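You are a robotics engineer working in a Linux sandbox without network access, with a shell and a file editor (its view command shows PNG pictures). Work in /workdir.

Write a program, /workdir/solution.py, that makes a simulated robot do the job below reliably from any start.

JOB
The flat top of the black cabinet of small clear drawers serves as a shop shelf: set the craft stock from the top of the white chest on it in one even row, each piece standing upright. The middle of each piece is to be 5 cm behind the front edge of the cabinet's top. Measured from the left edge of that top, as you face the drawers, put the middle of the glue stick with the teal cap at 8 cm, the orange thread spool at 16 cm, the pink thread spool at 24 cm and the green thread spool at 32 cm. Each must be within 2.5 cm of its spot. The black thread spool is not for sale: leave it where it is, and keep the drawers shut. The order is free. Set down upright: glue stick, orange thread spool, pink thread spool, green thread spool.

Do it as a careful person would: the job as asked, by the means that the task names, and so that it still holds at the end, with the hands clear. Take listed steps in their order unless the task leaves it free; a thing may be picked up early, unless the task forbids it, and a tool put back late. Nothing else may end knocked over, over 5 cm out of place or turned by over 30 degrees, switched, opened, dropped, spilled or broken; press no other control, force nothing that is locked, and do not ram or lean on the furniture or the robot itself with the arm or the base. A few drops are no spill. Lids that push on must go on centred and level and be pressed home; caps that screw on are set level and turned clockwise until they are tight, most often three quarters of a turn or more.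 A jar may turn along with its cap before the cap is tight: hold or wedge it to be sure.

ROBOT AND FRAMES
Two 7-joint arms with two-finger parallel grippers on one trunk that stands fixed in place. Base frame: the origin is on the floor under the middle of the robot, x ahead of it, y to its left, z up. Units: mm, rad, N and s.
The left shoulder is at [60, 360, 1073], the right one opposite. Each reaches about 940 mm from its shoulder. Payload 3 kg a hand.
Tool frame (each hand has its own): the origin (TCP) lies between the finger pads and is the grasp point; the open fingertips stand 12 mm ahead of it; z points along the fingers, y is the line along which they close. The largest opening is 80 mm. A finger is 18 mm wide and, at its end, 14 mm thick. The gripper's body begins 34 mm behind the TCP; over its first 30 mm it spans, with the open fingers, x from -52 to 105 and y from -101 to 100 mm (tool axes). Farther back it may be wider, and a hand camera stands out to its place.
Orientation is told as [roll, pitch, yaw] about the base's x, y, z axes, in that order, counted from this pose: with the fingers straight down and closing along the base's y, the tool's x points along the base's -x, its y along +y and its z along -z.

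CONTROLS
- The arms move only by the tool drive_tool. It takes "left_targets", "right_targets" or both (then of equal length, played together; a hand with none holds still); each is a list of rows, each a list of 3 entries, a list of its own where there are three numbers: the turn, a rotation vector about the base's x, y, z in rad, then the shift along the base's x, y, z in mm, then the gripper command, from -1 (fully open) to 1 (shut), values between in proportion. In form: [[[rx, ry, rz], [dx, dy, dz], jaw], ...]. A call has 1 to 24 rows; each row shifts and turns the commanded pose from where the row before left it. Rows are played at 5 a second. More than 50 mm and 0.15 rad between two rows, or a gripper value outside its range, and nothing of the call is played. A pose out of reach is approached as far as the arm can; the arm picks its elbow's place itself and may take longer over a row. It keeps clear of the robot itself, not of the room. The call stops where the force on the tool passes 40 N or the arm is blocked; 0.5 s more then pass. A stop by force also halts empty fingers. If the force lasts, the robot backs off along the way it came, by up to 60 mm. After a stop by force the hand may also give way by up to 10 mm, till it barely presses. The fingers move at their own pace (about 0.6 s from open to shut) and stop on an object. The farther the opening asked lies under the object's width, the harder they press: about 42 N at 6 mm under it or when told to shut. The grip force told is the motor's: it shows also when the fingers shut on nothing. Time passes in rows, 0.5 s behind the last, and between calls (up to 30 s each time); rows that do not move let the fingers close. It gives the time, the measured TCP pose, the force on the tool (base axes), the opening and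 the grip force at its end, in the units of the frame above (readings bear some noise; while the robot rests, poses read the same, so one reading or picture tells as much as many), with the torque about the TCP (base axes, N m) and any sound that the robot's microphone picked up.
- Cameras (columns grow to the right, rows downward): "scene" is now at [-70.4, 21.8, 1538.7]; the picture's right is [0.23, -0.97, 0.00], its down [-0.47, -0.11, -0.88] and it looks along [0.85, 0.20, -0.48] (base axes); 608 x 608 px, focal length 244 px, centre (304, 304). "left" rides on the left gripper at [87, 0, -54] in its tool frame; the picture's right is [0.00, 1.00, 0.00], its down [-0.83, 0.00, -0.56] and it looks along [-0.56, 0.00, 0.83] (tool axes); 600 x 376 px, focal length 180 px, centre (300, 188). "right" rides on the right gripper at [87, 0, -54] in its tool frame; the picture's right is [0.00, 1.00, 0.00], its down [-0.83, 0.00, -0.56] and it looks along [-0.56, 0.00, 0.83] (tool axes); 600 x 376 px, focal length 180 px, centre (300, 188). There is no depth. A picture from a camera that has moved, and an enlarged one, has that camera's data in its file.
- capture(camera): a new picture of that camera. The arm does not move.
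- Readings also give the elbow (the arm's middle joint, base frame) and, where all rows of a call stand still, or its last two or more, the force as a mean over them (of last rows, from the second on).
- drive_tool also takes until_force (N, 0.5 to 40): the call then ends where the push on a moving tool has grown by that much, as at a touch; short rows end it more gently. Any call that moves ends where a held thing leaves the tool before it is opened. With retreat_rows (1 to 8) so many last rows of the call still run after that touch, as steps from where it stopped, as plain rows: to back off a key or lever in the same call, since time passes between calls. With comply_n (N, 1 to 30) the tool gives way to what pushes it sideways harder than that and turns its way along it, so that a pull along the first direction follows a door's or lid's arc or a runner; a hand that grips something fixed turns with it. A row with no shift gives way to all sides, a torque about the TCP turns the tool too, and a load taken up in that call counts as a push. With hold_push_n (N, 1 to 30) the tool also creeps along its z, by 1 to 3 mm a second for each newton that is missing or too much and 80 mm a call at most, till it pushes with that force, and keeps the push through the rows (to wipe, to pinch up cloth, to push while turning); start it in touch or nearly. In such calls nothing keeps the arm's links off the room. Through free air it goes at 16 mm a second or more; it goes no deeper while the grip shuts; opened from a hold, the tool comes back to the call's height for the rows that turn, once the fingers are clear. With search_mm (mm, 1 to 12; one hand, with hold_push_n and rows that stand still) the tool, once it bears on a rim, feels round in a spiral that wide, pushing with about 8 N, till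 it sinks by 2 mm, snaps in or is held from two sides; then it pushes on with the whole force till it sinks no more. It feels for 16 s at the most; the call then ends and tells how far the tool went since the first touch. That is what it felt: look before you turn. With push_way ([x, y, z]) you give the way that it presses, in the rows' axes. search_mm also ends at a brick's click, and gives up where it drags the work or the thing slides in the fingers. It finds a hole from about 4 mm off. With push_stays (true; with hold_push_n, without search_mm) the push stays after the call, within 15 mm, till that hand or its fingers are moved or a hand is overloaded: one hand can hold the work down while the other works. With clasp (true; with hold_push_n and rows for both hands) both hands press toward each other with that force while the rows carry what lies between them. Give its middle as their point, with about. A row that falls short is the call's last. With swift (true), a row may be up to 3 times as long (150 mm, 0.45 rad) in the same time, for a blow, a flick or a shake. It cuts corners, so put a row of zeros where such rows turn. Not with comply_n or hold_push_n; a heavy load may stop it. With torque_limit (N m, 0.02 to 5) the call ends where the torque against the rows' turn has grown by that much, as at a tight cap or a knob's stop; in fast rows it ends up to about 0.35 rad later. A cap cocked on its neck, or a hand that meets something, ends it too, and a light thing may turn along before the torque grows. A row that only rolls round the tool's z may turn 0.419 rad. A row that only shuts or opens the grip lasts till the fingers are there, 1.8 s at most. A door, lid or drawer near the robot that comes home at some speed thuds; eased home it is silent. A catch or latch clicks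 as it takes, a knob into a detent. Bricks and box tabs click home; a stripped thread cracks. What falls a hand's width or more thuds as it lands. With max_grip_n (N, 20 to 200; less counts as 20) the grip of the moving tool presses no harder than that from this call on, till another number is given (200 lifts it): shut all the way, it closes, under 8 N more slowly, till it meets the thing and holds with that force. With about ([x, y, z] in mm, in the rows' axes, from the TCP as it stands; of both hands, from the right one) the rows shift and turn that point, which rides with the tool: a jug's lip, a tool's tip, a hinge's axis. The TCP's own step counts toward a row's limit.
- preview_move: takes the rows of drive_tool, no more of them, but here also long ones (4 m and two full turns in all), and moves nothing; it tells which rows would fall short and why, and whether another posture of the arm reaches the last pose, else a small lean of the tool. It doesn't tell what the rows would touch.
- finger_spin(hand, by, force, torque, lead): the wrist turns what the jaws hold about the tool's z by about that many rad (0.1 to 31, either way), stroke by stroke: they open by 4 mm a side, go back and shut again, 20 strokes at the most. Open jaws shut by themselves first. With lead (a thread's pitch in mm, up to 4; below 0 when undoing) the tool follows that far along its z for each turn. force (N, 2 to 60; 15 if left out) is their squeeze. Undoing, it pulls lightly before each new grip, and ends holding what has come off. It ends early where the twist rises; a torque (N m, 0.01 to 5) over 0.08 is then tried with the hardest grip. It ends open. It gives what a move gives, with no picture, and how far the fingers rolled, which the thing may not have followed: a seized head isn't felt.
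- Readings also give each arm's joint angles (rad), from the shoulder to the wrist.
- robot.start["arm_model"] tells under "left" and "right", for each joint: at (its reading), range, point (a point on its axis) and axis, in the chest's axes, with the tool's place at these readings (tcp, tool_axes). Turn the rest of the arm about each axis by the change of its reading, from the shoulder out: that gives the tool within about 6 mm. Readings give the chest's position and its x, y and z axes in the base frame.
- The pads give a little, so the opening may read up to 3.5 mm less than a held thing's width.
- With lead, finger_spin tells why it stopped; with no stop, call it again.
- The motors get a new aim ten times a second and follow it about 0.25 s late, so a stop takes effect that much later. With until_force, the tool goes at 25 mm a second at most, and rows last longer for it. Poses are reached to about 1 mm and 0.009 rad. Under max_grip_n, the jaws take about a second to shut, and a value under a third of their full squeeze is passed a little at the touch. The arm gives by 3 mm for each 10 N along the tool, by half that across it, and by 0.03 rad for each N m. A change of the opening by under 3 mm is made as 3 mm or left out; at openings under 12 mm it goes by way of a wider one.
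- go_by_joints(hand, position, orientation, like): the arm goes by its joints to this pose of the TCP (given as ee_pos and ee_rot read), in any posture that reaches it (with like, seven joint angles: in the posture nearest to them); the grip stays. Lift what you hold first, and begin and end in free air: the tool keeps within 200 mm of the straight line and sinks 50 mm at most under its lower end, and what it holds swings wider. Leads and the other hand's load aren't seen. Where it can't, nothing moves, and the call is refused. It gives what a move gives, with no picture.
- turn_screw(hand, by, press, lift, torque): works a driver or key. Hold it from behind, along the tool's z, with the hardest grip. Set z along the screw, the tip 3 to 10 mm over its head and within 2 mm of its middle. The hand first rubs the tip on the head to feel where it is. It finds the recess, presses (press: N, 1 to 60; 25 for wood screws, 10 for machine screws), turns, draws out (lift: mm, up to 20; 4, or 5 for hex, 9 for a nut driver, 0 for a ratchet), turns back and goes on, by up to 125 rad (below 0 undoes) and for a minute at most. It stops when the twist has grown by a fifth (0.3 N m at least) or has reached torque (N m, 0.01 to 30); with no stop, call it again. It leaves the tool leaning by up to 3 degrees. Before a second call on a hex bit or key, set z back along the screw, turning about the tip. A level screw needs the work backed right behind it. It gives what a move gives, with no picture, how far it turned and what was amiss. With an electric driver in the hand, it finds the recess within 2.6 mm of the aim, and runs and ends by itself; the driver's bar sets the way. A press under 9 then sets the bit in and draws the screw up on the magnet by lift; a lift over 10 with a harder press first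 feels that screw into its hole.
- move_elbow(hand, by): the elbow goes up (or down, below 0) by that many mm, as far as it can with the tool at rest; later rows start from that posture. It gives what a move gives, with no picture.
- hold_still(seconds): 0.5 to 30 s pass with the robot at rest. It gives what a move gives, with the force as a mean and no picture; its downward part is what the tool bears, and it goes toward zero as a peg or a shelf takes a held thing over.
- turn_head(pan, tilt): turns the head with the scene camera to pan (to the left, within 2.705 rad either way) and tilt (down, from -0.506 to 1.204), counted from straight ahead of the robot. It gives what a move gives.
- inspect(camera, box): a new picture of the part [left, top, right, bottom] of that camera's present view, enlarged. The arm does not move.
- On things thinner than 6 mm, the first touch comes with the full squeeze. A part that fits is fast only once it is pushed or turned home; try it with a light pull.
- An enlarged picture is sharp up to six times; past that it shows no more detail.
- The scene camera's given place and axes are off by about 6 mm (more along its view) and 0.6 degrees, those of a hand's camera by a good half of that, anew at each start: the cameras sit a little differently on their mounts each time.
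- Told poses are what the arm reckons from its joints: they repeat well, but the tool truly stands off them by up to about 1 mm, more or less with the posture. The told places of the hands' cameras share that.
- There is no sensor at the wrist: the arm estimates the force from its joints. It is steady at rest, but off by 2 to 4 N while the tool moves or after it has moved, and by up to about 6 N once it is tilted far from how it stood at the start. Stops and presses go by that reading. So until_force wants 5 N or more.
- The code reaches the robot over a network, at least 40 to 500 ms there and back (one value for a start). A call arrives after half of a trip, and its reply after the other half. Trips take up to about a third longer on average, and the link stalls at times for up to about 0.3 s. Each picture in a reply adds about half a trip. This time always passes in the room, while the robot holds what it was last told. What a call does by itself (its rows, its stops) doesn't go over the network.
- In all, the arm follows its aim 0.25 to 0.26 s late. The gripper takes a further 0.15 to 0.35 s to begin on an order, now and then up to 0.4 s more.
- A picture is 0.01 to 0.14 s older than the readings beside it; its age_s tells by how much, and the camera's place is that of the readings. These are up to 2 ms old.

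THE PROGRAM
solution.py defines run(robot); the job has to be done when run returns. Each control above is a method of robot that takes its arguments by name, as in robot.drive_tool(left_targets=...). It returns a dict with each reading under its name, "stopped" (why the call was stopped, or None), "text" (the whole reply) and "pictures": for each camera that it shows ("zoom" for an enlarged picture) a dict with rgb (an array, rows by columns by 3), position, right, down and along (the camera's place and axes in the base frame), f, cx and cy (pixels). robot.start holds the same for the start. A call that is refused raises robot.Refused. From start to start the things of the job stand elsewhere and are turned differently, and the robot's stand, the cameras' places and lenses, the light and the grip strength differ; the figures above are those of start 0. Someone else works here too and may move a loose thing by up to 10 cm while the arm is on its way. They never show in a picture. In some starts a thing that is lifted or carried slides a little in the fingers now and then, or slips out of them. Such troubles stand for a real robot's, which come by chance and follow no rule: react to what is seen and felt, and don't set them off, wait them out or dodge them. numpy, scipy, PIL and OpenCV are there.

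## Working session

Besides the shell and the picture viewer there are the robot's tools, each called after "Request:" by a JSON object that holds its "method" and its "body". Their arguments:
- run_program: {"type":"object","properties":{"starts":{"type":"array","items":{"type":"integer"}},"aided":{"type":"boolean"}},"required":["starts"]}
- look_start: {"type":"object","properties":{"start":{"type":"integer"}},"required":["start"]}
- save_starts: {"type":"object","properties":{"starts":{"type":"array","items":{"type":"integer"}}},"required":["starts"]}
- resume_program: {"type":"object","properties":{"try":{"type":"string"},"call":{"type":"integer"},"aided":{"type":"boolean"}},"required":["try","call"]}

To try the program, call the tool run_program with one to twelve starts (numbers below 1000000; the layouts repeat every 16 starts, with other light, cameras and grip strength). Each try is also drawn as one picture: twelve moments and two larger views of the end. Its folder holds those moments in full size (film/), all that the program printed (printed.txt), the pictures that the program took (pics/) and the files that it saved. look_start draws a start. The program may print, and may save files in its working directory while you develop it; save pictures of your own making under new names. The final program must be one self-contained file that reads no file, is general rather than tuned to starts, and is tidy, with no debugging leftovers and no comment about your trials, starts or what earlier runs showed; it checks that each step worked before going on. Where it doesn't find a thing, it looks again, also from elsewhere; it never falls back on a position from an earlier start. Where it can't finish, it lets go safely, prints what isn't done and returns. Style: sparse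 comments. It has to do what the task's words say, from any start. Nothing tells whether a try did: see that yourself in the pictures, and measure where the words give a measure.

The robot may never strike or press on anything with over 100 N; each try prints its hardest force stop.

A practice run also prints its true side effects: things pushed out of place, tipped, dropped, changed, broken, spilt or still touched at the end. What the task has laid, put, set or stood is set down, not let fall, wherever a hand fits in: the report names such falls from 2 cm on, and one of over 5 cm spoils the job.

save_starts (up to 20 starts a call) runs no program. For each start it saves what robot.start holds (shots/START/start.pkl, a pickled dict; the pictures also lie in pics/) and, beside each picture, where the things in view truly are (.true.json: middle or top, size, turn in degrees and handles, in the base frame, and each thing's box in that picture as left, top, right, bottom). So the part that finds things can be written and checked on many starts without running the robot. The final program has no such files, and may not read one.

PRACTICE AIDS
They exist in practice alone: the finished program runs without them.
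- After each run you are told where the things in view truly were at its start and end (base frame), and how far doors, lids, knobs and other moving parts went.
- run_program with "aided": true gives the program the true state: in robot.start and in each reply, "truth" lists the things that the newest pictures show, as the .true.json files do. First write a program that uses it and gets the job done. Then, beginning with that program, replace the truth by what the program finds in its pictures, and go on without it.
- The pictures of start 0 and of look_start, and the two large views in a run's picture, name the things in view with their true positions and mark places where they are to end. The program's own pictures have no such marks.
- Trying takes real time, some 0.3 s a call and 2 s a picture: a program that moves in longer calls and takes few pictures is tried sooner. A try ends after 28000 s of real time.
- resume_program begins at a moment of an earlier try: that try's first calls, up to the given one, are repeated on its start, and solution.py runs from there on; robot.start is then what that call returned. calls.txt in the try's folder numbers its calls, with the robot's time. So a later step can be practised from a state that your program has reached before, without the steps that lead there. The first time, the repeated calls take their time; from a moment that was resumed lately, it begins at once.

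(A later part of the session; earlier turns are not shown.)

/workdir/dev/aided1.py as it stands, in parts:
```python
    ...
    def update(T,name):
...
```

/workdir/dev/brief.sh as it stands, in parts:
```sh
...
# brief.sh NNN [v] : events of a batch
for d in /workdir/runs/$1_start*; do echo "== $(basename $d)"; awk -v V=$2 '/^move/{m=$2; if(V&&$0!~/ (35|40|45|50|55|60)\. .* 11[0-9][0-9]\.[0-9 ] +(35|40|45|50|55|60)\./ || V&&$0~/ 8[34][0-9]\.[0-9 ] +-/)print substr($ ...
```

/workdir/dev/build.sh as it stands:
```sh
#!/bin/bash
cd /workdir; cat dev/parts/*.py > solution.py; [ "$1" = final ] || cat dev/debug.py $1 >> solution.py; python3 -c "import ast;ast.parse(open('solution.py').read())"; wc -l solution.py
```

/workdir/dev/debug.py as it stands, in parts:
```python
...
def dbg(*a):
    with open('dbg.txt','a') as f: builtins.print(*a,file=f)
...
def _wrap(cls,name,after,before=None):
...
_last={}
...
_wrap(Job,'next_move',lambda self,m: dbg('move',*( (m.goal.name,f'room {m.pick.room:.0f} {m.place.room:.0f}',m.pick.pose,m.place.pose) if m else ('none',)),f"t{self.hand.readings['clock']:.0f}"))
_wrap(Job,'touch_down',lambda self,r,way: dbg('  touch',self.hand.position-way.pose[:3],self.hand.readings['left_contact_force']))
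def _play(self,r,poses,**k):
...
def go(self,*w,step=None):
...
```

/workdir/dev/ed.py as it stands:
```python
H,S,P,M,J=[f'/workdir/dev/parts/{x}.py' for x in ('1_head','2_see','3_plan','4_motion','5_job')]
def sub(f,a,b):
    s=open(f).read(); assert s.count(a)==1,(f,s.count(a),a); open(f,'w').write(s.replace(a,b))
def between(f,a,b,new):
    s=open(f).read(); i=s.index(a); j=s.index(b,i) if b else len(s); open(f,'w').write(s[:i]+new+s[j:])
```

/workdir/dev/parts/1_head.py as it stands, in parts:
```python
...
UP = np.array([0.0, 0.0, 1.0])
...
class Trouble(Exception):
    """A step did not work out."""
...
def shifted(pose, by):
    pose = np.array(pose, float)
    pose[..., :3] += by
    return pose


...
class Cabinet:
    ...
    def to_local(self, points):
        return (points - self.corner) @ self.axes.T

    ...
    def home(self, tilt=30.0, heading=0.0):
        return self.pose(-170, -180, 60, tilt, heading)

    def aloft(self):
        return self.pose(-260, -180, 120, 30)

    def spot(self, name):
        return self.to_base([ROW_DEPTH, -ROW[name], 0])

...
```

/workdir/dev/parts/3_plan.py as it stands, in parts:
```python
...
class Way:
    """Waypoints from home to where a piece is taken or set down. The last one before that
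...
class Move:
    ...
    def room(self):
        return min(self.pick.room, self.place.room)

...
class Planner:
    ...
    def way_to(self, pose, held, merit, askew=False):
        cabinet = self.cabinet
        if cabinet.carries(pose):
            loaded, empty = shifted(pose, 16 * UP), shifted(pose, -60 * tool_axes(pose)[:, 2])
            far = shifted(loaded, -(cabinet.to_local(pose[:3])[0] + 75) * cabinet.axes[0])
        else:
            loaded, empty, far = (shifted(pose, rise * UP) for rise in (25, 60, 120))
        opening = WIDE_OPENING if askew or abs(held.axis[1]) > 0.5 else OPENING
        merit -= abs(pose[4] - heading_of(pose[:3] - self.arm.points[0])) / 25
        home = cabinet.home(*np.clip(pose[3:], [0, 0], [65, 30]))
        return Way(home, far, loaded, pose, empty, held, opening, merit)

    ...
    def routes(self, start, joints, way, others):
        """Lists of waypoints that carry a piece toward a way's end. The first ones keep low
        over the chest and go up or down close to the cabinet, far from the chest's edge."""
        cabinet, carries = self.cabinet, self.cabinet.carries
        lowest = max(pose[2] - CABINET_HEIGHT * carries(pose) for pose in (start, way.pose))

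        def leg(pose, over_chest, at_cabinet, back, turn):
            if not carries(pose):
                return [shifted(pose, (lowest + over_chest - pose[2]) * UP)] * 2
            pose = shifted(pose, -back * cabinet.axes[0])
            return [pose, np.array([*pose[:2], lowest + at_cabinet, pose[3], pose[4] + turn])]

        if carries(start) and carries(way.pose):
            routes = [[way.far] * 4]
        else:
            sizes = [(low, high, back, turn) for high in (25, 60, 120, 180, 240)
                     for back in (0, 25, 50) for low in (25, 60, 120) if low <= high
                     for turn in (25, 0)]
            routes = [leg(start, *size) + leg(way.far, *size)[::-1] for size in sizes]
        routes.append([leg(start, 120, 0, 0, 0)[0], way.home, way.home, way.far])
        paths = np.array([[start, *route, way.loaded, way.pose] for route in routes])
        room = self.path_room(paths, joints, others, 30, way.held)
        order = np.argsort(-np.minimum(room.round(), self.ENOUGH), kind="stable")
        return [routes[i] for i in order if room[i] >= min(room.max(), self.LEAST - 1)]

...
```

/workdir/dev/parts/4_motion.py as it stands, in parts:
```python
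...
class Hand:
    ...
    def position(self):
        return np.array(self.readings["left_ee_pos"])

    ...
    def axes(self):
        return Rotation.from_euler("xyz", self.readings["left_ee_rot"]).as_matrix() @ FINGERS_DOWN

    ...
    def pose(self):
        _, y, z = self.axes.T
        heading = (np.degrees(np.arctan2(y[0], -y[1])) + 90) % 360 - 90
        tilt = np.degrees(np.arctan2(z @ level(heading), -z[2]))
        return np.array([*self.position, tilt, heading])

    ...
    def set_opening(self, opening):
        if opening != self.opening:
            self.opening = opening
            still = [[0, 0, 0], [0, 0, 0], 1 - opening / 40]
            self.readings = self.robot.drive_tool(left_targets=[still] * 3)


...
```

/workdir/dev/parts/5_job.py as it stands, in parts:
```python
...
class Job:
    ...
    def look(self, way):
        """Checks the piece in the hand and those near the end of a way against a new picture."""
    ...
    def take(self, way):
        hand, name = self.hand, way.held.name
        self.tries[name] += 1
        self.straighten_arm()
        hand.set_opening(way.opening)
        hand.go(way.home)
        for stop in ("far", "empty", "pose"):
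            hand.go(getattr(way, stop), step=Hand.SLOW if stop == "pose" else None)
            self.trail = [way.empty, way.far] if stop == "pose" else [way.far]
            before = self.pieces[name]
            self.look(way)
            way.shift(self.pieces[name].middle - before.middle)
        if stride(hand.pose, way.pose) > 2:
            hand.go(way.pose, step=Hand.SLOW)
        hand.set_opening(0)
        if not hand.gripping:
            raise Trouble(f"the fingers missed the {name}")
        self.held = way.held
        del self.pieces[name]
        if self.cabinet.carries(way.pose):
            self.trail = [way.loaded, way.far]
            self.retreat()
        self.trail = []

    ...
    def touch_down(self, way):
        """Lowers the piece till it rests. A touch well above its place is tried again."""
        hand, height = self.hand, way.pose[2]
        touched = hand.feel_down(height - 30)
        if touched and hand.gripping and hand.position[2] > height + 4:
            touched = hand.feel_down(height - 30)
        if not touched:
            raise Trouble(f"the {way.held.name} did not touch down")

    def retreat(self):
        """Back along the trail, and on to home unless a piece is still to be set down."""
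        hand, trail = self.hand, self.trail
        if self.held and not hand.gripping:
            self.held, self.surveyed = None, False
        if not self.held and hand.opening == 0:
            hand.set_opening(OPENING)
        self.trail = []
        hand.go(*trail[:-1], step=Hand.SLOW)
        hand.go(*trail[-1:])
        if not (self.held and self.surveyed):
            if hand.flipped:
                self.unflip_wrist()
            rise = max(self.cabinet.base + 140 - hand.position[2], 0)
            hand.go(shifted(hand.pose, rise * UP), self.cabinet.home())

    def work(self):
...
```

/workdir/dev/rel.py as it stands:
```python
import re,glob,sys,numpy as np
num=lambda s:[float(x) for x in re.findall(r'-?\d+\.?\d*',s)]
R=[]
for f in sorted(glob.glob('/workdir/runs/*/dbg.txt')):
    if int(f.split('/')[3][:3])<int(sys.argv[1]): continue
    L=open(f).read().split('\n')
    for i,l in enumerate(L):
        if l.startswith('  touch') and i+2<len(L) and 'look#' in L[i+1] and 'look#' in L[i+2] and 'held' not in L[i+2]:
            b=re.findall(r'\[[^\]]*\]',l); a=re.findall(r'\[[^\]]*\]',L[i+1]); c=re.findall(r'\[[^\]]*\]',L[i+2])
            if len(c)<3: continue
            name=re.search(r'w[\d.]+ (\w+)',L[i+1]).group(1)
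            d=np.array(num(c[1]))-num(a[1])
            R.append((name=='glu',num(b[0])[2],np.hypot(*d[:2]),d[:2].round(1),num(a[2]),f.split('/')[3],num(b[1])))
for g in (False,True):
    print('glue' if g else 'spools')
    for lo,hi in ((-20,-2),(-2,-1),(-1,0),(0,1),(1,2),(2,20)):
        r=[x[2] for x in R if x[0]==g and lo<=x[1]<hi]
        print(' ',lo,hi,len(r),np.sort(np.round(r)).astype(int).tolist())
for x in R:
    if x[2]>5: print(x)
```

```bash
cd /workdir; cat > /tmp/e.py <<'EOF'
import sys; sys.path.insert(0,'/workdir/dev')
from ed import *
sub(J,'''            raise Trouble(f"the {way.held.name} did not touch down")
''','''            raise Trouble(f"the {way.held.name} did not touch down")
        # The hand gives way after a touch, which can leave the piece hanging.
        sink = 1.5 + np.clip(hand.position[2] - height, 0, 4)
        hand.go(shifted(hand.pose, -sink * UP), step=3)
''')
sub(J,'''        self.look(way)
        hand.set_opening(way.opening)
        self.held, self.pieces''','''        self.look(way)
        hand.set_opening(hand.width + 7)
        hand.set_opening(way.opening)
        self.held, self.pieces''')
sub('/workdir/dev/debug.py',"""_wrap(Job,'touch_down',lambda self,r,way: dbg('  touch',self.hand.position-way.pose[:3],self.hand.readings['left_contact_force']))""",
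"""_wrap(Job,'touch_down',lambda self,r,way: dbg('  touch',self.hand.position-way.pose[:3],self.hand.readings['left_contact_force'],'stop',_last['z']-way.pose[2],_last['f']))
_wrap(Hand,'feel_down',lambda self,r,h: _last.update(z=self.position[2],f=self.readings['left_contact_force']))""")
EOF
python3 /tmp/e.py; dev/build.sh
```

```text
1447 solution.py
```

Request:
{"method": "run_program", "body": {"starts": [40,41,42,43,44,45,46,47]}}

```text
start 40: the program ran to its end; ended at 236 s after 135 calls; force stops 0; side effects: none; picture: runs/031_start40/film.png
truly, at the start (base frame, mm): glue stick middle [722.0, 410.0, 861.0], turned -90.0 degrees; button cabinet top top [958.0, 250.0, 1120.0], turned -90.0 degrees; thread spool middle [736.0, 346.0, 841.0], turned 165.0 degrees; thread spool middle [627.0, 166.0, 841.0], turned -138.0 degrees; thread spool middle [833.0, 88.0, 841.0], turned -40.0 degrees; right window sash middle [192.0, 702.0, 1540.0], turned to 0.0 degrees (shut 0.0, open 80.0)
truly, at the end (base frame, mm): glue stick middle [927.0, 369.0, 1161.0], turned -97.0 degrees; button cabinet top top [958.0, 250.0, 1120.0], turned -90.0 degrees; thread spool middle [927.0, 290.0, 1141.0], turned 113.0 degrees; thread spool middle [929.0, 209.0, 1141.0], turned -161.0 degrees; thread spool middle [928.0, 129.0, 1141.0], turned -47.0 degrees; glue stick cap middle [927.0, 369.0, 1200.0], turned -97.0 degrees; top second button cabinet drawer middle [953.0, 298.0, 1068.0], slid to 0.0 (shut 0.0, open 125.0); top third button cabinet drawer middle [953.0, 201.0, 1068.0], slid to 0.0 (shut 0.0, open 125.0); top left button cabinet drawer middle [953.0, 395.0, 1068.0], slid to 0.0 (shut 0.0, open 125.0); second second button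 cabinet drawer middle [953.0, 298.0, 995.0], slid to 0.0 (shut 0.0, open 125.0); second third button cabinet drawer middle [953.0, 201.0, 995.0], slid to 0.0 (shut 0.0, open 125.0); top right button cabinet drawer middle [953.0, 104.0, 1068.0], slid to 0.0 (shut 0.0, open 125.0); second left button cabinet drawer middle [953.0, 395.0, 995.0], slid to 0.0 (shut 0.0, open 125.0); second right button cabinet drawer middle [953.0, 104.0, 995.0], slid to 0.0 (shut 0.0, open 125.0); third second button cabinet drawer middle [953.0, 298.0, 922.0], slid to 0.0 (shut 0.0, open 125.0); third third button cabinet drawer middle [953.0, 201.0, 922.0], slid to 0.0 (shut 0.0, open 125.0)
truly, parts that move: right window sash turns from 0 (shut) to 80 (open) degrees: 0 at the start, 0 to 0 on the way, 0 at the end; pattern book front half turns from 0 (shut) to 180 (open) degrees: -0 at the start, -0 to -0 on the way, -0 at the end; top second button cabinet drawer slides from 0 (shut) to 125 (open) mm: 0 at the start, 0 to 0 on the way, 0 at the end; top third button cabinet drawer slides from 0 (shut) to 125 (open) mm: 0 at the start, 0 to 0 on the way, 0 at the end; top left button cabinet drawer slides from 0 (shut) to 125 (open) mm: 0 at the start, 0 to 0 on the way, 0 at the end; top right button cabinet drawer slides from 0 (shut) to 125 (open) mm: 0 at the start, 0 to 0 on the way, 0 at the end; second second button cabinet drawer slides from 0 (shut) to 125 (open) mm: 0 at the start, 0 to 0 on the way, 0 at the end; second third button cabinet drawer slides from 0 (shut) to 125 (open) mm: 0 at the start, 0 to 0 on the way, 0 at the end

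start 41: the program ran to its end; ended at 247 s after 135 calls; force stops 0; side effects: none; picture: runs/031_start41/film.png
truly, at the start (base frame, mm): glue stick middle [585.0, 360.0, 861.0], turned -90.0 degrees; button cabinet top top [908.0, 200.0, 1120.0], turned -90.0 degrees; thread spool middle [666.0, 272.0, 841.0], turned 18.0 degrees; thread spool middle [597.0, 79.0, 841.0], turned -9.0 degrees; thread spool middle [742.0, 39.0, 841.0], turned -123.0 degrees
truly, at the end (base frame, mm): glue stick middle [876.0, 320.0, 1161.0], turned -105.0 degrees; button cabinet top top [908.0, 200.0, 1120.0], turned -90.0 degrees; thread spool middle [876.0, 239.0, 1141.0], turned -51.0 degrees; thread spool middle [876.0, 159.0, 1141.0], turned -115.0 degrees; thread spool middle [875.0, 80.0, 1141.0], turned -161.0 degrees; glue stick cap middle [876.0, 320.0, 1200.0], turned -105.0 degrees; top second button cabinet drawer middle [903.0, 248.0, 1068.0], slid to 0.0 (shut 0.0, open 125.0); top third button cabinet drawer middle [903.0, 151.0, 1068.0], slid to 0.0 (shut 0.0, open 125.0); top left button cabinet drawer middle [903.0, 345.0, 1068.0], slid to 0.0 (shut 0.0, open 125.0); second second button cabinet drawer middle [903.0, 248.0, 995.0], slid to 0.0 (shut 0.0, open 125.0); second third button cabinet drawer middle [903.0, 151.0, 995.0], slid to 0.0 (shut 0.0, open 125.0); top right button cabinet drawer middle [903.0, 54.0, 1068.0], slid to 0.0 (shut 0.0, open 125.0); second left button cabinet drawer middle [903.0, 345.0, 995.0], slid to 0.0 (shut 0.0, open 125.0); second right button cabinet drawer middle [903.0, 54.0, 995.0], slid to 0.0 (shut 0.0, open 125.0); third second button cabinet drawer middle [903.0, 248.0, 922.0],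 slid to 0.0 (shut 0.0, open 125.0); third third button cabinet drawer middle [903.0, 151.0, 922.0], slid to 0.0 (shut 0.0, open 125.0)
truly, parts that move: pattern book front half turns from 0 (shut) to 180 (open) degrees: -0 at the start, -0 to -0 on the way, -0 at the end; top second button cabinet drawer slides from 0 (shut) to 125 (open) mm: 0 at the start, 0 to 0 on the way, 0 at the end; top third button cabinet drawer slides from 0 (shut) to 125 (open) mm: 0 at the start, 0 to 0 on the way, 0 at the end; top left button cabinet drawer slides from 0 (shut) to 125 (open) mm: 0 at the start, 0 to 0 on the way, 0 at the end; top right button cabinet drawer slides from 0 (shut) to 125 (open) mm: 0 at the start, 0 to 0 on the way, 0 at the end; second second button cabinet drawer slides from 0 (shut) to 125 (open) mm: 0 at the start, 0 to 0 on the way, 0 at the end; second third button cabinet drawer slides from 0 (shut) to 125 (open) mm: 0 at the start, 0 to 0 on the way, 0 at the end; second left button cabinet drawer slides from 0 (shut) to 125 (open) mm: 0 at the start, 0 to 0 on the way, 0 at the end

start 42: the program ran to its end; ended at 198 s after 135 calls; force stops 0; side effects: none; picture: runs/031_start42/film.png
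truly, at the start (base frame, mm): glue stick middle [648.0, 327.0, 861.0], turned -90.0 degrees; button cabinet top top [908.0, 200.0, 1120.0], turned -90.0 degrees; thread spool middle [719.0, 295.0, 841.0], turned -105.0 degrees; thread spool middle [680.0, 111.0, 841.0], turned -126.0 degrees; thread spool middle [600.0, 58.0, 841.0], turned 85.0 degrees; part-used ball of yarn middle [820.0, -10.0, 1561.0], turned 50.0 degrees; knitting pattern book middle [875.0, 200.0, 1543.0], turned -90.0 degrees; pattern book front half middle [875.0, 200.0, 1549.0], turned to -0.0 degrees (shut 0.0, open 180.0)
truly, at the end (base frame, mm): glue stick middle [879.0, 319.0, 1161.0], turned -97.0 degrees; button cabinet top top [908.0, 200.0, 1120.0], turned -90.0 degrees; thread spool middle [880.0, 239.0, 1141.0], turned -128.0 degrees; thread spool middle [880.0, 159.0, 1141.0], turned -156.0 degrees; thread spool middle [880.0, 79.0, 1141.0], turned 63.0 degrees; glue stick cap middle [879.0, 319.0, 1200.0], turned -97.0 degrees; top second button cabinet drawer middle [903.0, 248.0, 1068.0], slid to 0.0 (shut 0.0, open 125.0); top third button cabinet drawer middle [903.0, 151.0, 1068.0], slid to 0.0 (shut 0.0, open 125.0); top left button cabinet drawer middle [903.0, 345.0, 1068.0], slid to 0.0 (shut 0.0, open 125.0); second second button cabinet drawer middle [903.0, 248.0, 995.0], slid to 0.0 (shut 0.0, open 125.0); second third button cabinet drawer middle [903.0, 151.0, 995.0], slid to 0.0 (shut 0.0, open 125.0); top right button cabinet drawer middle [903.0, 54.0, 1068.0], slid to 0.0 (shut 0.0, open 125.0); second left button cabinet drawer middle [903.0, 345.0, 995.0], slid to 0.0 (shut 0.0, open 125.0); second right button cabinet drawer middle [903.0, 54.0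, 995.0], slid to 0.0 (shut 0.0, open 125.0); third second button cabinet drawer middle [903.0, 248.0, 922.0], slid to 0.0 (shut 0.0, open 125.0); third third button cabinet drawer middle [903.0, 151.0, 922.0], slid to 0.0 (shut 0.0, open 125.0)
truly, parts that move: pattern book front half turns from 0 (shut) to 180 (open) degrees: -0 at the start, -0 to -0 on the way, -0 at the end; top second button cabinet drawer slides from 0 (shut) to 125 (open) mm: 0 at the start, 0 to 0 on the way, 0 at the end; top third button cabinet drawer slides from 0 (shut) to 125 (open) mm: 0 at the start, 0 to 0 on the way, 0 at the end; top left button cabinet drawer slides from 0 (shut) to 125 (open) mm: 0 at the start, 0 to 0 on the way, 0 at the end; top right button cabinet drawer slides from 0 (shut) to 125 (open) mm: 0 at the start, 0 to 0 on the way, 0 at the end; second second button cabinet drawer slides from 0 (shut) to 125 (open) mm: 0 at the start, 0 to 0 on the way, 0 at the end; second third button cabinet drawer slides from 0 (shut) to 125 (open) mm: 0 at the start, 0 to 0 on the way, 0 at the end; second left button cabinet drawer slides from 0 (shut) to 125 (open) mm: 0 at the start, 0 to 0 on the way, 0 at the end

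start 43: the program ran to its end; ended at 652 s after 361 calls; force stops 0; side effects: thread spool tipped; thread spool on the floor; picture: runs/031_start43/film.png
truly, at the start (base frame, mm): glue stick middle [697.0, 360.0, 861.0], turned -90.0 degrees; button cabinet top top [908.0, 200.0, 1120.0], turned -90.0 degrees; thread spool middle [578.0, 308.0, 841.0], turned 19.0 degrees; thread spool middle [602.0, 104.0, 841.0], turned -48.0 degrees; thread spool middle [719.0, 83.0, 841.0], turned 52.0 degrees; part-used ball of yarn middle [820.0, -10.0, 1561.0], turned 50.0 degrees
truly, at the end (base frame, mm): glue stick middle [876.0, 319.0, 1161.0], turned 137.0 degrees; button cabinet top top [908.0, 200.0, 1120.0], turned -90.0 degrees; thread spool middle [875.0, 238.0, 1141.0], turned -18.0 degrees; thread spool middle [878.0, 160.0, 1141.0], turned -90.0 degrees; thread spool middle [185.0, 327.0, 14.0], turned -165.0 degrees; glue stick cap middle [876.0, 319.0, 1200.0], turned 137.0 degrees; top second button cabinet drawer middle [903.0, 249.0, 1068.0], slid to 0.0 (shut 0.0, open 125.0); top third button cabinet drawer middle [903.0, 152.0, 1068.0], slid to 0.0 (shut 0.0, open 125.0); top left button cabinet drawer middle [903.0, 346.0, 1068.0], slid to 0.0 (shut 0.0, open 125.0); second second button cabinet drawer middle [903.0, 249.0, 995.0], slid to 0.0 (shut 0.0, open 125.0); second third button cabinet drawer middle [903.0, 152.0, 995.0], slid to 0.0 (shut 0.0, open 125.0); top right button cabinet drawer middle [903.0, 55.0, 1068.0], slid to 0.0 (shut 0.0, open 125.0); second left button cabinet drawer middle [903.0, 346.0, 995.0], slid to 0.0 (shut 0.0, open 125.0); second right button cabinet drawer middle [903.0, 55.0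, 995.0], slid to 0.0 (shut 0.0, open 125.0); third second button cabinet drawer middle [903.0, 249.0, 922.0], slid to 0.0 (shut 0.0, open 125.0); third third button cabinet drawer middle [903.0, 152.0, 922.0], slid to 0.0 (shut 0.0, open 125.0)
truly, parts that move: pattern book front half turns from 0 (shut) to 180 (open) degrees: -0 at the start, -0 to -0 on the way, -0 at the end; top third button cabinet drawer slides from 0 (shut) to 125 (open) mm: 0 at the start, 0 to 0 on the way, 0 at the end; top second button cabinet drawer slides from 0 (shut) to 125 (open) mm: 0 at the start, 0 to 0 on the way, 0 at the end; top left button cabinet drawer slides from 0 (shut) to 125 (open) mm: 0 at the start, 0 to 0 on the way, 0 at the end; top right button cabinet drawer slides from 0 (shut) to 125 (open) mm: 0 at the start, 0 to 0 on the way, 0 at the end; second second button cabinet drawer slides from 0 (shut) to 125 (open) mm: 0 at the start, 0 to 0 on the way, 0 at the end; second third button cabinet drawer slides from 0 (shut) to 125 (open) mm: 0 at the start, 0 to 0 on the way, 0 at the end; second left button cabinet drawer slides from 0 (shut) to 125 (open) mm: 0 at the start, 0 to 0 on the way, 0 at the end
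the hand stopped on its way: stopped in row 9 (left hand): the held thing left the tool; t
the hand stopped on its way: stopped in row 16 (left hand): the held thing left the tool; 
the hand stopped on its way: stopped in row 4 (left hand): the held thing left the tool; t
the hand stopped on its way: stopped in row 6 (left hand): the held thing left the tool; t
the hand stopped on its way: stopped in row 17 (left hand): the held thing left the tool; 
the hand stopped on its way: stopped in row 8 (left hand): the held thing left the tool; t
Not done: the green thread spool was not found.

start 44: the program ran to its end; ended at 225 s after 138 calls; force stops 0; side effects: none; picture: runs/031_start44/film.png
truly, at the start (base frame, mm): glue stick middle [648.0, 333.0, 861.0], turned -90.0 degrees; button cabinet top top [908.0, 200.0, 1120.0], turned -90.0 degrees; thread spool middle [617.0, 244.0, 841.0], turned 95.0 degrees; thread spool middle [615.0, 125.0, 841.0], turned -3.0 degrees; thread spool middle [585.0, 34.0, 841.0], turned -153.0 degrees; glue stick cap middle [648.0, 333.0, 900.0], turned -90.0 degrees
truly, at the end (base frame, mm): glue stick middle [876.0, 320.0, 1161.0], turned -105.0 degrees; button cabinet top top [908.0, 200.0, 1120.0], turned -90.0 degrees; thread spool middle [875.0, 241.0, 1141.0], turned 73.0 degrees; thread spool middle [875.0, 161.0, 1141.0], turned -30.0 degrees; thread spool middle [875.0, 79.0, 1141.0], turned -175.0 degrees; glue stick cap middle [876.0, 320.0, 1200.0], turned -105.0 degrees; top second button cabinet drawer middle [903.0, 249.0, 1068.0], slid to 0.0 (shut 0.0, open 125.0); top third button cabinet drawer middle [903.0, 152.0, 1068.0], slid to 0.0 (shut 0.0, open 125.0); top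 left button cabinet drawer middle [903.0, 346.0, 1068.0], slid to 0.0 (shut 0.0, open 125.0); second second button cabinet drawer middle [903.0, 249.0, 995.0], slid to 0.0 (shut 0.0, open 125.0); second third button cabinet drawer middle [903.0, 152.0, 995.0], slid to 0.0 (shut 0.0, open 125.0); top right button cabinet drawer middle [903.0, 55.0, 1068.0], slid to 0.0 (shut 0.0, open 125.0); second left button cabinet drawer middle [903.0, 346.0, 995.0], slid to 0.0 (shut 0.0, open 125.0); second right button cabinet drawer middle [903.0, 55.0, 995.0], slid to 0.0 (shut 0.0, open 125.0); third second button cabinet drawer middle [903.0, 249.0, 922.0], slid to 0.0 (shut 0.0, open 125.0); third third button cabinet drawer middle [903.0, 152.0, 922.0], slid to 0.0 (shut 0.0, open 125.0)
truly, parts that move: pattern book front half turns from 0 (shut) to 180 (open) degrees: -0 at the start, -0 to -0 on the way, -0 at the end; top second button cabinet drawer slides from 0 (shut) to 125 (open) mm: 0 at the start, 0 to 0 on the way, 0 at the end; top third button cabinet drawer slides from 0 (shut) to 125 (open) mm: 0 at the start, 0 to 0 on the way, 0 at the end; top left button cabinet drawer slides from 0 (shut) to 125 (open) mm: 0 at the start, 0 to 0 on the way, 0 at the end; top right button cabinet drawer slides from 0 (shut) to 125 (open) mm: 0 at the start, 0 to 0 on the way, 0 at the end; second second button cabinet drawer slides from 0 (shut) to 125 (open) mm: 0 at the start, 0 to 0 on the way, 0 at the end; second third button cabinet drawer slides from 0 (shut) to 125 (open) mm: 0 at the start, 0 to 0 on the way, 0 at the end; second left button cabinet drawer slides from 0 (shut) to 125 (open) mm: 0 at the start, 0 to 0 on the way, 0 at the end

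start 45: the program ran to its end; ended at 199 s after 135 calls; force stops 0; side effects: none; picture: runs/031_start45/film.png
truly, at the start (base frame, mm): glue stick middle [614.0, 360.0, 861.0], turned -90.0 degrees; button cabinet top top [908.0, 200.0, 1120.0], turned -90.0 degrees; thread spool middle [703.0, 230.0, 841.0], turned -74.0 degrees; thread spool middle [686.0, 111.0, 841.0], turned -75.0 degrees; thread spool middle [770.0, 88.0, 841.0], turned 127.0 degrees; right window sash middle [142.0, 652.0, 1540.0], turned to 0.0 degrees (shut 0.0, open 80.0)
truly, at the end (base frame, mm): glue stick middle [875.0, 319.0, 1161.0], turned -108.0 degrees; button cabinet top top [908.0, 200.0, 1120.0], turned -90.0 degrees; thread spool middle [878.0, 239.0, 1141.0], turned -99.0 degrees; thread spool middle [876.0, 160.0, 1141.0], turned -104.0 degrees; thread spool middle [876.0, 80.0, 1141.0], turned 123.0 degrees; glue stick cap middle [875.0, 319.0, 1200.0], turned -108.0 degrees; top second button cabinet drawer middle [903.0, 248.0, 1068.0], slid to 0.0 (shut 0.0, open 125.0); top third button cabinet drawer middle [903.0, 151.0, 1068.0], slid to 0.0 (shut 0.0, open 125.0); top left button cabinet drawer middle [903.0, 345.0, 1068.0], slid to 0.0 (shut 0.0, open 125.0); second second button cabinet drawer middle [903.0, 248.0, 995.0], slid to 0.0 (shut 0.0, open 125.0); second third button cabinet drawer middle [903.0, 151.0, 995.0], slid to 0.0 (shut 0.0, open 125.0); top right button cabinet drawer middle [903.0, 54.0, 1068.0], slid to 0.0 (shut 0.0, open 125.0); second left button cabinet drawer middle [903.0, 345.0, 995.0], slid to 0.0 (shut 0.0, open 125.0); second right button cabinet drawer middle [903.0, 54.0, 995.0], slid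 to 0.0 (shut 0.0, open 125.0); third second button cabinet drawer middle [903.0, 248.0, 922.0], slid to 0.0 (shut 0.0, open 125.0); third third button cabinet drawer middle [903.0, 151.0, 922.0], slid to 0.0 (shut 0.0, open 125.0)
truly, parts that move: right window sash turns from 0 (shut) to 80 (open) degrees: 0 at the start, 0 to 0 on the way, 0 at the end; pattern book front half turns from 0 (shut) to 180 (open) degrees: -0 at the start, -0 to -0 on the way, -0 at the end; top second button cabinet drawer slides from 0 (shut) to 125 (open) mm: 0 at the start, 0 to 0 on the way, 0 at the end; top third button cabinet drawer slides from 0 (shut) to 125 (open) mm: 0 at the start, 0 to 0 on the way, 0 at the end; top left button cabinet drawer slides from 0 (shut) to 125 (open) mm: 0 at the start, 0 to 0 on the way, 0 at the end; top right button cabinet drawer slides from 0 (shut) to 125 (open) mm: 0 at the start, 0 to 0 on the way, 0 at the end; second second button cabinet drawer slides from 0 (shut) to 125 (open) mm: 0 at the start, 0 to 0 on the way, 0 at the end; second third button cabinet drawer slides from 0 (shut) to 125 (open) mm: 0 at the start, 0 to 0 on the way, 0 at the end

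start 46: the program ran to its end; ended at 264 s after 165 calls; force stops 2, the hardest at 48 N; side effects: thread spool tipped; thread spool on the floor; picture: runs/031_start46/film.png
truly, at the start (base frame, mm): glue stick middle [616.0, 410.0, 861.0], turned -90.0 degrees; button cabinet top top [908.0, 250.0, 1120.0], turned -90.0 degrees; thread spool middle [705.0, 313.0, 841.0], turned 175.0 degrees; thread spool middle [657.0, 160.0, 841.0], turned 151.0 degrees; thread spool middle [747.0, 113.0, 841.0], turned -48.0 degrees
truly, at the end (base frame, mm): glue stick middle [875.0, 369.0, 1161.0], turned -95.0 degrees; button cabinet top top [908.0, 250.0, 1120.0], turned -90.0 degrees; thread spool middle [875.0, 290.0, 1141.0], turned 99.0 degrees; thread spool middle [51.0, 477.0, 14.0], turned -130.0 degrees; thread spool middle [875.0, 130.0, 1141.0], turned -78.0 degrees; glue stick cap middle [875.0, 369.0, 1200.0], turned -95.0 degrees; top second button cabinet drawer middle [903.0, 299.0, 1068.0], slid to -0.0 (shut 0.0, open 125.0); top third button cabinet drawer middle [903.0, 202.0, 1068.0], slid to 0.0 (shut 0.0, open 125.0); top left button cabinet drawer middle [903.0, 396.0, 1068.0], slid to 0.0 (shut 0.0, open 125.0); second second button cabinet drawer middle [903.0, 299.0, 995.0], slid to -0.0 (shut 0.0, open 125.0); second third button cabinet drawer middle [903.0, 202.0, 995.0], slid to 0.0 (shut 0.0, open 125.0); top right button cabinet drawer middle [903.0, 105.0, 1068.0], slid to 0.0 (shut 0.0, open 125.0); second left button cabinet drawer middle [903.0, 396.0, 995.0], slid to 0.0 (shut 0.0, open 125.0); second right button cabinet drawer middle [903.0, 105.0, 995.0], slid to 0.0 (shut 0.0, open 125.0);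 third second button cabinet drawer middle [903.0, 299.0, 922.0], slid to -0.0 (shut 0.0, open 125.0); third third button cabinet drawer middle [903.0, 202.0, 922.0], slid to 0.0 (shut 0.0, open 125.0)
truly, parts that move: pattern book front half turns from 0 (shut) to 180 (open) degrees: -0 at the start, -0 to -0 on the way, -0 at the end; top third button cabinet drawer slides from 0 (shut) to 125 (open) mm: 0 at the start, 0 to 0 on the way, 0 at the end; top second button cabinet drawer slides from 0 (shut) to 125 (open) mm: 0 at the start, 0 to 0 on the way, -0 at the end; top right button cabinet drawer slides from 0 (shut) to 125 (open) mm: 0 at the start, 0 to 0 on the way, 0 at the end; top left button cabinet drawer slides from 0 (shut) to 125 (open) mm: 0 at the start, 0 to 0 on the way, 0 at the end; second second button cabinet drawer slides from 0 (shut) to 125 (open) mm: 0 at the start, 0 to 0 on the way, -0 at the end; second third button cabinet drawer slides from 0 (shut) to 125 (open) mm: 0 at the start, 0 to 0 on the way, 0 at the end; second left button cabinet drawer slides from 0 (shut) to 125 (open) mm: 0 at the start, 0 to 0 on the way, 0 at the end
the hand stopped on its way: stopped in row 1 (left hand): the held thing left the tool; t
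the hand stopped on its way: stopped in row 23 (left hand): the force on the tool passed i
the hand stopped on its way: stopped in row 18 (left hand): the force on the tool passed i
the hand stopped on its way: stopped in row 8 (left hand): the held thing left the tool; t
Not done: the pink thread spool was not found.

start 47: the program ran to its end; ended at 260 s after 135 calls; force stops 0; side effects: none; picture: runs/031_start47/film.png
truly, at the start (base frame, mm): glue stick middle [591.0, 360.0, 861.0], turned -90.0 degrees; button cabinet top top [908.0, 200.0, 1120.0], turned -90.0 degrees; thread spool middle [668.0, 275.0, 841.0], turned -112.0 degrees; thread spool middle [681.0, 122.0, 841.0], turned 49.0 degrees; thread spool middle [652.0, 38.0, 841.0], turned -96.0 degrees; right window sash middle [142.0, 652.0, 1540.0], turned to 0.0 degrees (shut 0.0, open 80.0)
truly, at the end (base frame, mm): glue stick middle [876.0, 319.0, 1161.0], turned -105.0 degrees; button cabinet top top [908.0, 200.0, 1120.0], turned -90.0 degrees; thread spool middle [877.0, 239.0, 1141.0], turned -179.0 degrees; thread spool middle [876.0, 159.0, 1141.0], turned 35.0 degrees; thread spool middle [876.0, 79.0, 1141.0], turned 167.0 degrees; glue stick cap middle [876.0, 319.0, 1200.0], turned -105.0 degrees; top second button cabinet drawer middle [903.0, 249.0, 1068.0], slid to 0.0 (shut 0.0, open 125.0); top third button cabinet drawer middle [903.0, 152.0, 1068.0], slid to 0.0 (shut 0.0, open 125.0); top left button cabinet drawer middle [903.0, 346.0, 1068.0], slid to 0.0 (shut 0.0, open 125.0); second second button cabinet drawer middle [903.0, 249.0, 995.0], slid to 0.0 (shut 0.0, open 125.0); second third button cabinet drawer middle [903.0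, 152.0, 995.0], slid to 0.0 (shut 0.0, open 125.0); top right button cabinet drawer middle [903.0, 55.0, 1068.0], slid to 0.0 (shut 0.0, open 125.0); second left button cabinet drawer middle [903.0, 346.0, 995.0], slid to 0.0 (shut 0.0, open 125.0); second right button cabinet drawer middle [903.0, 55.0, 995.0], slid to 0.0 (shut 0.0, open 125.0); third second button cabinet drawer middle [903.0, 249.0, 922.0], slid to 0.0 (shut 0.0, open 125.0); third third button cabinet drawer middle [903.0, 152.0, 922.0], slid to 0.0 (shut 0.0, open 125.0)
truly, parts that move: right window sash turns from 0 (shut) to 80 (open) degrees: 0 at the start, 0 to 0 on the way, 0 at the end; pattern book front half turns from 0 (shut) to 180 (open) degrees: -0 at the start, -0 to -0 on the way, -0 at the end; top second button cabinet drawer slides from 0 (shut) to 125 (open) mm: 0 at the start, 0 to 0 on the way, 0 at the end; top third button cabinet drawer slides from 0 (shut) to 125 (open) mm: 0 at the start, 0 to 0 on the way, 0 at the end; top left button cabinet drawer slides from 0 (shut) to 125 (open) mm: 0 at the start, 0 to 0 on the way, 0 at the end; top right button cabinet drawer slides from 0 (shut) to 125 (open) mm: 0 at the start, 0 to 0 on the way, 0 at the end; second second button cabinet drawer slides from 0 (shut) to 125 (open) mm: 0 at the start, 0 to 0 on the way, 0 at the end; second third button cabinet drawer slides from 0 (shut) to 125 (open) mm: 0 at the start, 0 to 0 on the way, 0 at the end
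```

```bash
cd /workdir; python3 dev/rel.py 31; for s in 43 46; do echo == $s; grep -v '^!!\|look#\|touch\|RESET' runs/031_start$s/dbg.txt | sed 's/  */ /g; s/stopped in row//; s/(left hand)//; s/; the commanded pose is now the measured one//; s/ thread spool//; s/\.[0-9]* / /g; s/\.[0-9]*\]/]/g' | cut -c1-220; done
```

```text
spools
  -20 -2 11 [0, 0, 1, 1, 1, 1, 1, 2, 2, 2, 2]
  -2 -1 3 [1, 1, 1]
  -1 0 6 [1, 1, 1, 1, 2, 7]
  0 1 3 [0, 1, 1]
  1 2 0 []
  2 20 0 []
glue
  -20 -2 1 [1]
  -2 -1 0 []
  -1 0 4 [0, 1, 2, 2]
  0 1 4 [0, 0, 1, 2]
  1 2 0 []
  2 20 0 []
(False, -0.6, np.float64(6.900724599634439), array([-0.1,  6.9]), [-100.0, -0.0, -0.0], '031_start43', [-1.7, 1.5, 4.0])
== 43
cabinet [ 833 400 1120] -0 mount [ 88 -0 -57]
cabinet [ 827 399 1122] -0 mount [ 88 -0 -57]
survey gre [716 83 844] [ 0 0 100] | pin [601 104 844] [ 0 0 100] | ora [578 306 844] [ 0 0 100] | glu [696 357 868] [ 0 0 100] | bla [684 -18 844] [ 0 0 100] |
move green room 14 14 [715 82 849 35 30 ] [ 873 79 1149 35 -22] t32
 route 73 [-104 -317 -248] [-104 -317 -248] [ -75 -319 -248] [ -75 -319 42]
 STOP  9 : the held thing left the tool [ 749 81 1093 35 -16] 0 [-0 0 0 1 -0 0 -2]
survey pin [601 103 844] [ 0 0 100] | ora [578 306 844] [ 0 0 100] | glu [696 357 868] [ 0 0 100] | bla [685 -19 844] [ 0 0 100] |
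move pink room 14 14 [599 103 848 45 15 ] [ 873 159 1148 45 -15 ] t93
 route 73 [-224 -297 -249] [-224 -297 -249] [ -75 -239 -249] [ -75 -239 42]
 STOP  16 : the held thing left the tool [ 750 160 1165 45 -15] 0 [-0 0 1 1 -0 0 -2]
survey pin [749 336 836] [ 10 100 0] | ora [578 306 844] [ 0 0 100] | glu [696 357 868] [ 0 0 100] | bla [684 -18 844] [ 0 0 100] |
move orange room 14 14 [576 305 848 45 30 ] [ 873 239 1148 45 -7] t148
 route 69 [-250 -94 -249] [-250 -94 -249] [ -75 -160 -214] [ -75 -160 42]
move glue stick room 18 15 [694 356 878 55 30 ] [ 874 318 1178 55 15 ] t198
 route 69 [-132 -41 -219] [-132 -41 -219] [-125 -81 -219] [-125 -81 72]
 STOP  4 : the held thing left the tool [698 337 903 55 35] 0 [ 0 0 -0 2 -1 0 -0]
survey pin [749 336 836] [ 8 100 -0] | ora [ 871 236 1144] [ 0 0 100] | glu [732 378 835 ] [89 46 0] | bla [685 -18 844] [ 0 0 100] |
move glue stick room 5 7 [702 362 840 20 27] [660 181 840 20 180 ] t256
 route 43 [-124 -36 -162] [-124 -36 -162] [-165 -220 -162] [-165 -220 -162]
 STOP  6 : the held thing left the tool [702 364 931 20 27] 0 [ 0 0 -0 2 -0 0 -2]
survey pin [749 335 836] [11 99 0] | ora [ 870 236 1144] [ 0 0 100] | glu [722 375 835 ] [91 43 0] | bla [684 -18 844] [ 0 0 100] |
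move glue stick room 7 7 [692 361 840 15 205] [658 181 840 15 0 ] t311
 route 43 [-135 -36 -221] [-135 -36 -221] [-167 -220 -221] [-167 -220 -221]
 STOP  17 : the held thing left the tool [669 248 901 15 74] 0 [ 0 0 0 1 -0 0 -1]
survey pin [749 336 836] [ 9 100 0] | ora [ 872 235 1144] [ 0 0 100] | glu [661 243 835 ] [-10 -99 0] | bla [684 -18 844] [ 0 0 100] |
move pink room 4 10 [747 336 842 35 -5] [664 92 842 0 90 ] t379
 route 73 [ -77 -62 -256] [ -77 -62 -256] [-160 -308 -256] [-160 -308 -256]
 STOP  8 : the held thing left the tool [736 295 866 29 11] 0 [ 0 0 -0 2 0 0 -2]
survey pin [737 307 836] [ -9 100 -0] | ora [ 872 236 1144] [ 0 0 100] | glu [661 243 835 ] [ -9 -100 0] | bla [685 -18 844] [ 0 0 100] |
move pink room 7 10 [736 307 842 25 4] [664 92 842 0 90 ] t437
 route 73 [ -89 -91 -221] [ -89 -91 -221] [-160 -309 -221] [-160 -309 -221]
move pink room 5 14 [660 97 842 -35 180] [ 870 158 1148 55 7] t479
 route 49 [-164 -305 -249] [-164 -305 -249] [-100 -241 -249] [-100 -241 42]
move glue stick room 5 18 [660 233 840 45 84] [667 215 878 -45 75 ] t539
 route 19 [-165 -166 -124] [-165 -166 -124] [-159 -185 -124] [-159 -185 -124]
move glue stick room 18 15 [663 210 878 55 15 ] [ 874 318 1178 55 15 ] t582
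 route 63 [-163 -194 -219] [-163 -194 -219] [-125 -81 -219] [-125 -81 72]
move none t622
survey pin [ 874 159 1144] [ 0 0 100] | ora [ 871 236 1144] [ 0 0 100] | glu [ 873 314 1168] [ 0 0 100] | bla [685 -18 844] [ 0 0 100] |
move none t651
== 46
cabinet [ 828 448 1118] 0 mount [ 87 -2 -55]
cabinet [ 825 448 1120 ] 0 mount [ 87 -2 -55]
survey gre [745 112 841] [ 0 0 100] | pin [656 159 841] [ 0 0 100] | ora [704 312 841] [ 0 0 100] | glu [615 409 865] [ 0 0 100] | bla [605 29 841] [ 0 0 100] |
move green room 14 14 [743 111 846 35 15 ] [ 874 129 1146 35 -15 ] t29
 route 73 [ -80 -336 -249] [ -80 -336 -249] [ -75 -320 -249] [ -75 -320 42]
move pink room 14 14 [654 158 846 45 30 ] [ 874 209 1146 45 -7] t70
 route 73 [-172 -290 -248] [-172 -290 -248] [ -75 -240 -248] [ -75 -240 42]
 STOP  1 : the held thing left the tool [750 209 939 45 11] 0 [-0 0 0 1 -1 0 -1]
survey gre [ 874 129 1141] [ 0 0 100] | pin [767 214 833] [-97 -26 0] | ora [703 312 841] [ 0 0 100] | glu [614 409 865] [ 0 0 100] | bla [605 29 841] [ 0 0 100] |
move orange room 14 14 [703 310 846 45 75 ] [ 873 289 1146 45 0 ] t102
 route 73 [-122 -137 -249] [-122 -137 -249] [ -75 -160 -249] [ -75 -160 42]
move glue stick room 18 14 [612 408 875 55 30 ] [ 873 368 1175 55 22] t149
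 route 64 [-213 -39 -219] [-213 -39 -219] [ -75 -81 -219] [-75 -81 72]
move pink room 7 8 [764 213 839 -30 194] [ 870 208 1145 60 7] t190
 route 12 [ -60 -236 -249] [ -60 -236 -249] [-100 -241 -249] [-100 -241 42]
 STOP  23 : the force on the tool passed its limit at 48 N (the readings are from after the stop) [744 220 867 -2 145] 15 [ 0 0 -0 1 0 0 -0]
 STOP  18 : the force on the tool passed its limit at 41 N (the readings are from after the stop) [721 237 990 0 123 ] 15 [ 0 0 0 1 -0 1 -0]
 STOP  8 : the held thing left the tool [ 646 198 1127 27 0 ] 0 [ 0 -0 0 2 -0 0 -2]
survey gre [ 874 129 1141] [ 0 0 100] | bla [605 29 841] [ 0 0 100] | ora [ 874 289 1141] [ 0 0 100] | glu [ 874 368 1165] [ 0 0 100] |
survey gre [ 873 129 1141] [ 0 0 100] | ora [ 873 288 1141] [ 0 0 100] | glu [ 873 367 1165] [ 0 0 100] | bla [605 29 841] [ 0 0 100] |
move none t263
```

```bash
cd /workdir; export OMP_NUM_THREADS=1; cat > /tmp/e.py <<'EOF'
import sys; sys.path.insert(0,'/workdir/dev')
from ed import *
sub(H,'''    def aloft(self):''','''    def home_for(self, pose):
        """Home, with the hand turned part of the way toward a pose."""
        return self.home(*np.clip(pose[3:], 0, [65, 30]))

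    def aloft(self):''')
sub(H,'''    def spot(self, name):''','''    def drawn_back(self, pose, most=np.inf):
        """A pose moved away from the drawers, till the hand can turn freely."""
        back = self.to_local(pose[:3])[0] - self.to_local(self.home()[:3])[0]
        return shifted(pose, -np.clip(back, 0, most) * self.axes[0])

    def spot(self, name):''')
sub(P,'''        home = cabinet.home(*np.clip(pose[3:], [0, 0], [65, 30]))
        return Way(home, far,''','''        return Way(cabinet.home_for(pose), far,''')
sub(P,'''                return [shifted(pose, (lowest + over_chest - pose[2]) * UP)] * 2
            pose = shifted(pose, -back * cabinet.axes[0])
''','''                pose = shifted(pose, (lowest + over_chest - pose[2]) * UP)
                return [pose, cabinet.drawn_back(pose, 2 * back)]
            pose = cabinet.drawn_back(pose, back)
''')
sub(P,'''        routes.append([leg(start, 120, 0, 0, 0)[0], way.home, way.home, way.far])''','''        routes.append([leg(start, 120, 0, 0, 0)[0], cabinet.home_for(start), way.home, way.far])''')
sub(P,'''        return [routes[i] for i in order if room[i] >= min(room.max(), self.LEAST - 1)]''','''        return [routes[i] for i in order if room[i] >= self.LEAST - 1] or routes[-1:]''')
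sub(J,'''            rise = max(self.cabinet.base + 140 - hand.position[2], 0)
            hand.go(shifted(hand.pose, rise * UP), self.cabinet.home())
''','''            raised = shifted(hand.pose, max(cabinet.base + 140 - hand.position[2], 0) * UP)
            hand.go(raised, cabinet.drawn_back(raised), cabinet.home())
''')
sub(J,'''        hand, trail = self.hand, self.trail
''','''        hand, cabinet, trail = self.hand, self.cabinet, self.trail
''')
EOF
python3 /tmp/e.py; cat dev/t6.py; cat dev/x_drop.py
```

```text
exec(open('/workdir/dev/t4.py').read().split("def one")[0])
import sys
def sample(i):
    rng=np.random.default_rng(i); j=job_of(int(rng.integers(16))); cab=j.cabinet
    order=[GREEN,PINK,ORANGE,GLUE]; n=GLUE if i%3==0 else order[rng.integers(3)]
    for m in order: j.pieces[m]=j.goals[m]
    j.goals={n:j.goals[n]}
    while True:
        x,y=rng.uniform(-262,40),rng.uniform(-487,87)
        ax=level(np.array(rng.uniform(0,360))) if n==GLUE or rng.random()<0.8 else -UP
        p=Piece.resting(n,cab.to_base([x,y,-300]),ax)
        if box_distance(cab.to_local(p.skin()),FURNITURE[:2]).min()>-6 and all(p.gap(o)>0 for o in j.others(n)): break
    j.pieces[n]=p; return j,n,p
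def one(i):
    j,n,p=sample(i); t=time.time(); k=0; tr=''
    for k in range(5):
        m=j.next_move()
        if not m: break
        j.pieces[n]=m.goal; tr+=f' [t{m.pick.pose[3]:.0f} h{m.pick.pose[4]:.0f} r{m.room:.0f}]'
    return dict(i=i,n=n,loc=j.cabinet.to_local(p.middle).tolist(),ax=p.axis.tolist(),ok=not j.misplaced(),k=k,t=time.time()-t,tr=tr,corner=j.cabinet.corner.tolist())
def draw(R):
    im=np.full((480,1300,3),255,np.uint8)
    for r in R:
        o=650*(r['n']==GLUE)
        f=lambda x,y:(int(o+120-y),int(180-x))
        cv2.rectangle(im,f(160,100),f(-275,-500),(0,0,0)); cv2.rectangle(im,f(160,0),f(0,-400),(0,0,0))
        c=(255,0,0) if not r['ok'] else [(0,160,0),(0,160,0),(0,0,255),(200,0,200),(0,0,0)][r['k']]
        x,y,_=r['loc']; a=np.array(r['ax'])*SHAPES[r['n']].height/3
        if abs(a[2])>1: cv2.circle(im,f(x,y),7,c,2)
        else: cv2.arrowedLine(im,f(x-a[0],y-a[1]),f(x+a[0],y+a[1]),c,2,tipLength=0.3)
        if not r['ok']: cv2.putText(im,str(r['i']),f(x-12,y-6),0,0.35,(0,0,0))
    Image.fromarray(im).save('/workdir/dev/m.png')
if __name__=='__main__':
    R=Pool(2).map(one,range(int(sys.argv[1])),chunksize=1); json.dump(R,open('/workdir/dev/cover.json','w')); draw(R)
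    for nm,G in (('stick',[r for r in R if r['n']==GLUE]),('lying',[r for r in R if r['n']!=GLUE and r['ax'][2]==0]),('inverted',[r for r in R if r['ax'][2]<0])):
        print(nm,len(G),'ok',sum(r['ok'] for r in G),'moves',Counter(r['k'] for r in G if r['ok']),'time max',round(max(r['t'] for r in G)),'mean',round(np.mean([r['t'] for r in G]),1))

_rng=np.random.default_rng(int(abs(time.time()*1000))%100000); _dropped=Counter()
_put=Job.put
def put(self):
    n=self.held.name; h=self.hand
    if _dropped[n]<1 and self.place is not None and self.cabinet.carries(self.place.pose):
        _dropped[n]+=1
        r=[h.pose,*self.planner.routes(h.pose,h.joints,self.place,self.others(n))[0]]
        d=np.cumsum([0]+[np.linalg.norm((b-a)[:3]) for a,b in zip(r,r[1:])]); s=_rng.uniform(0.1,HIGH)*d[-1]
        k=int(np.searchsorted(d,s)); p=r[k-1]+(r[k]-r[k-1])*(s-d[k-1])/(d[k]-d[k-1])
        h.go(*r[1:k],p); dbg('DROP',n[:3],self.cabinet.to_local(p[:3]).round()+[0,0,300],p[3:])
        h.set_opening(28.0); h.opening=0; h.readings=dict(h.readings,left_grip_width=0.0)
        raise Trouble('dropped on purpose')
    _put(self)
Job.put=put
HIGH=0.55
def _sv(self,r,*a,**k):
    T={tuple(np.round(np.array(t['centre'])/5)):t for l in _log[-5:] for t in l['truth'] if (t['tilt']>20 or t['centre'][2]<800)}
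    for t in T.values(): dbg('LIES',t['name'][:3],self.cabinet.to_local(np.array(t['centre'])).round()+[0,0,300],t['tilt'],'| seen',*[f"{p.name[:3]} {self.cabinet.to_local(p.middle)[:2].round()} {heading_of(p.axis):.0f} z{p.axis[2]:.0f}" for p in self.pieces.values() if np.linalg.norm(p.middle-t['centre'])<30])
_wrap(Job,'survey',_sv)
```

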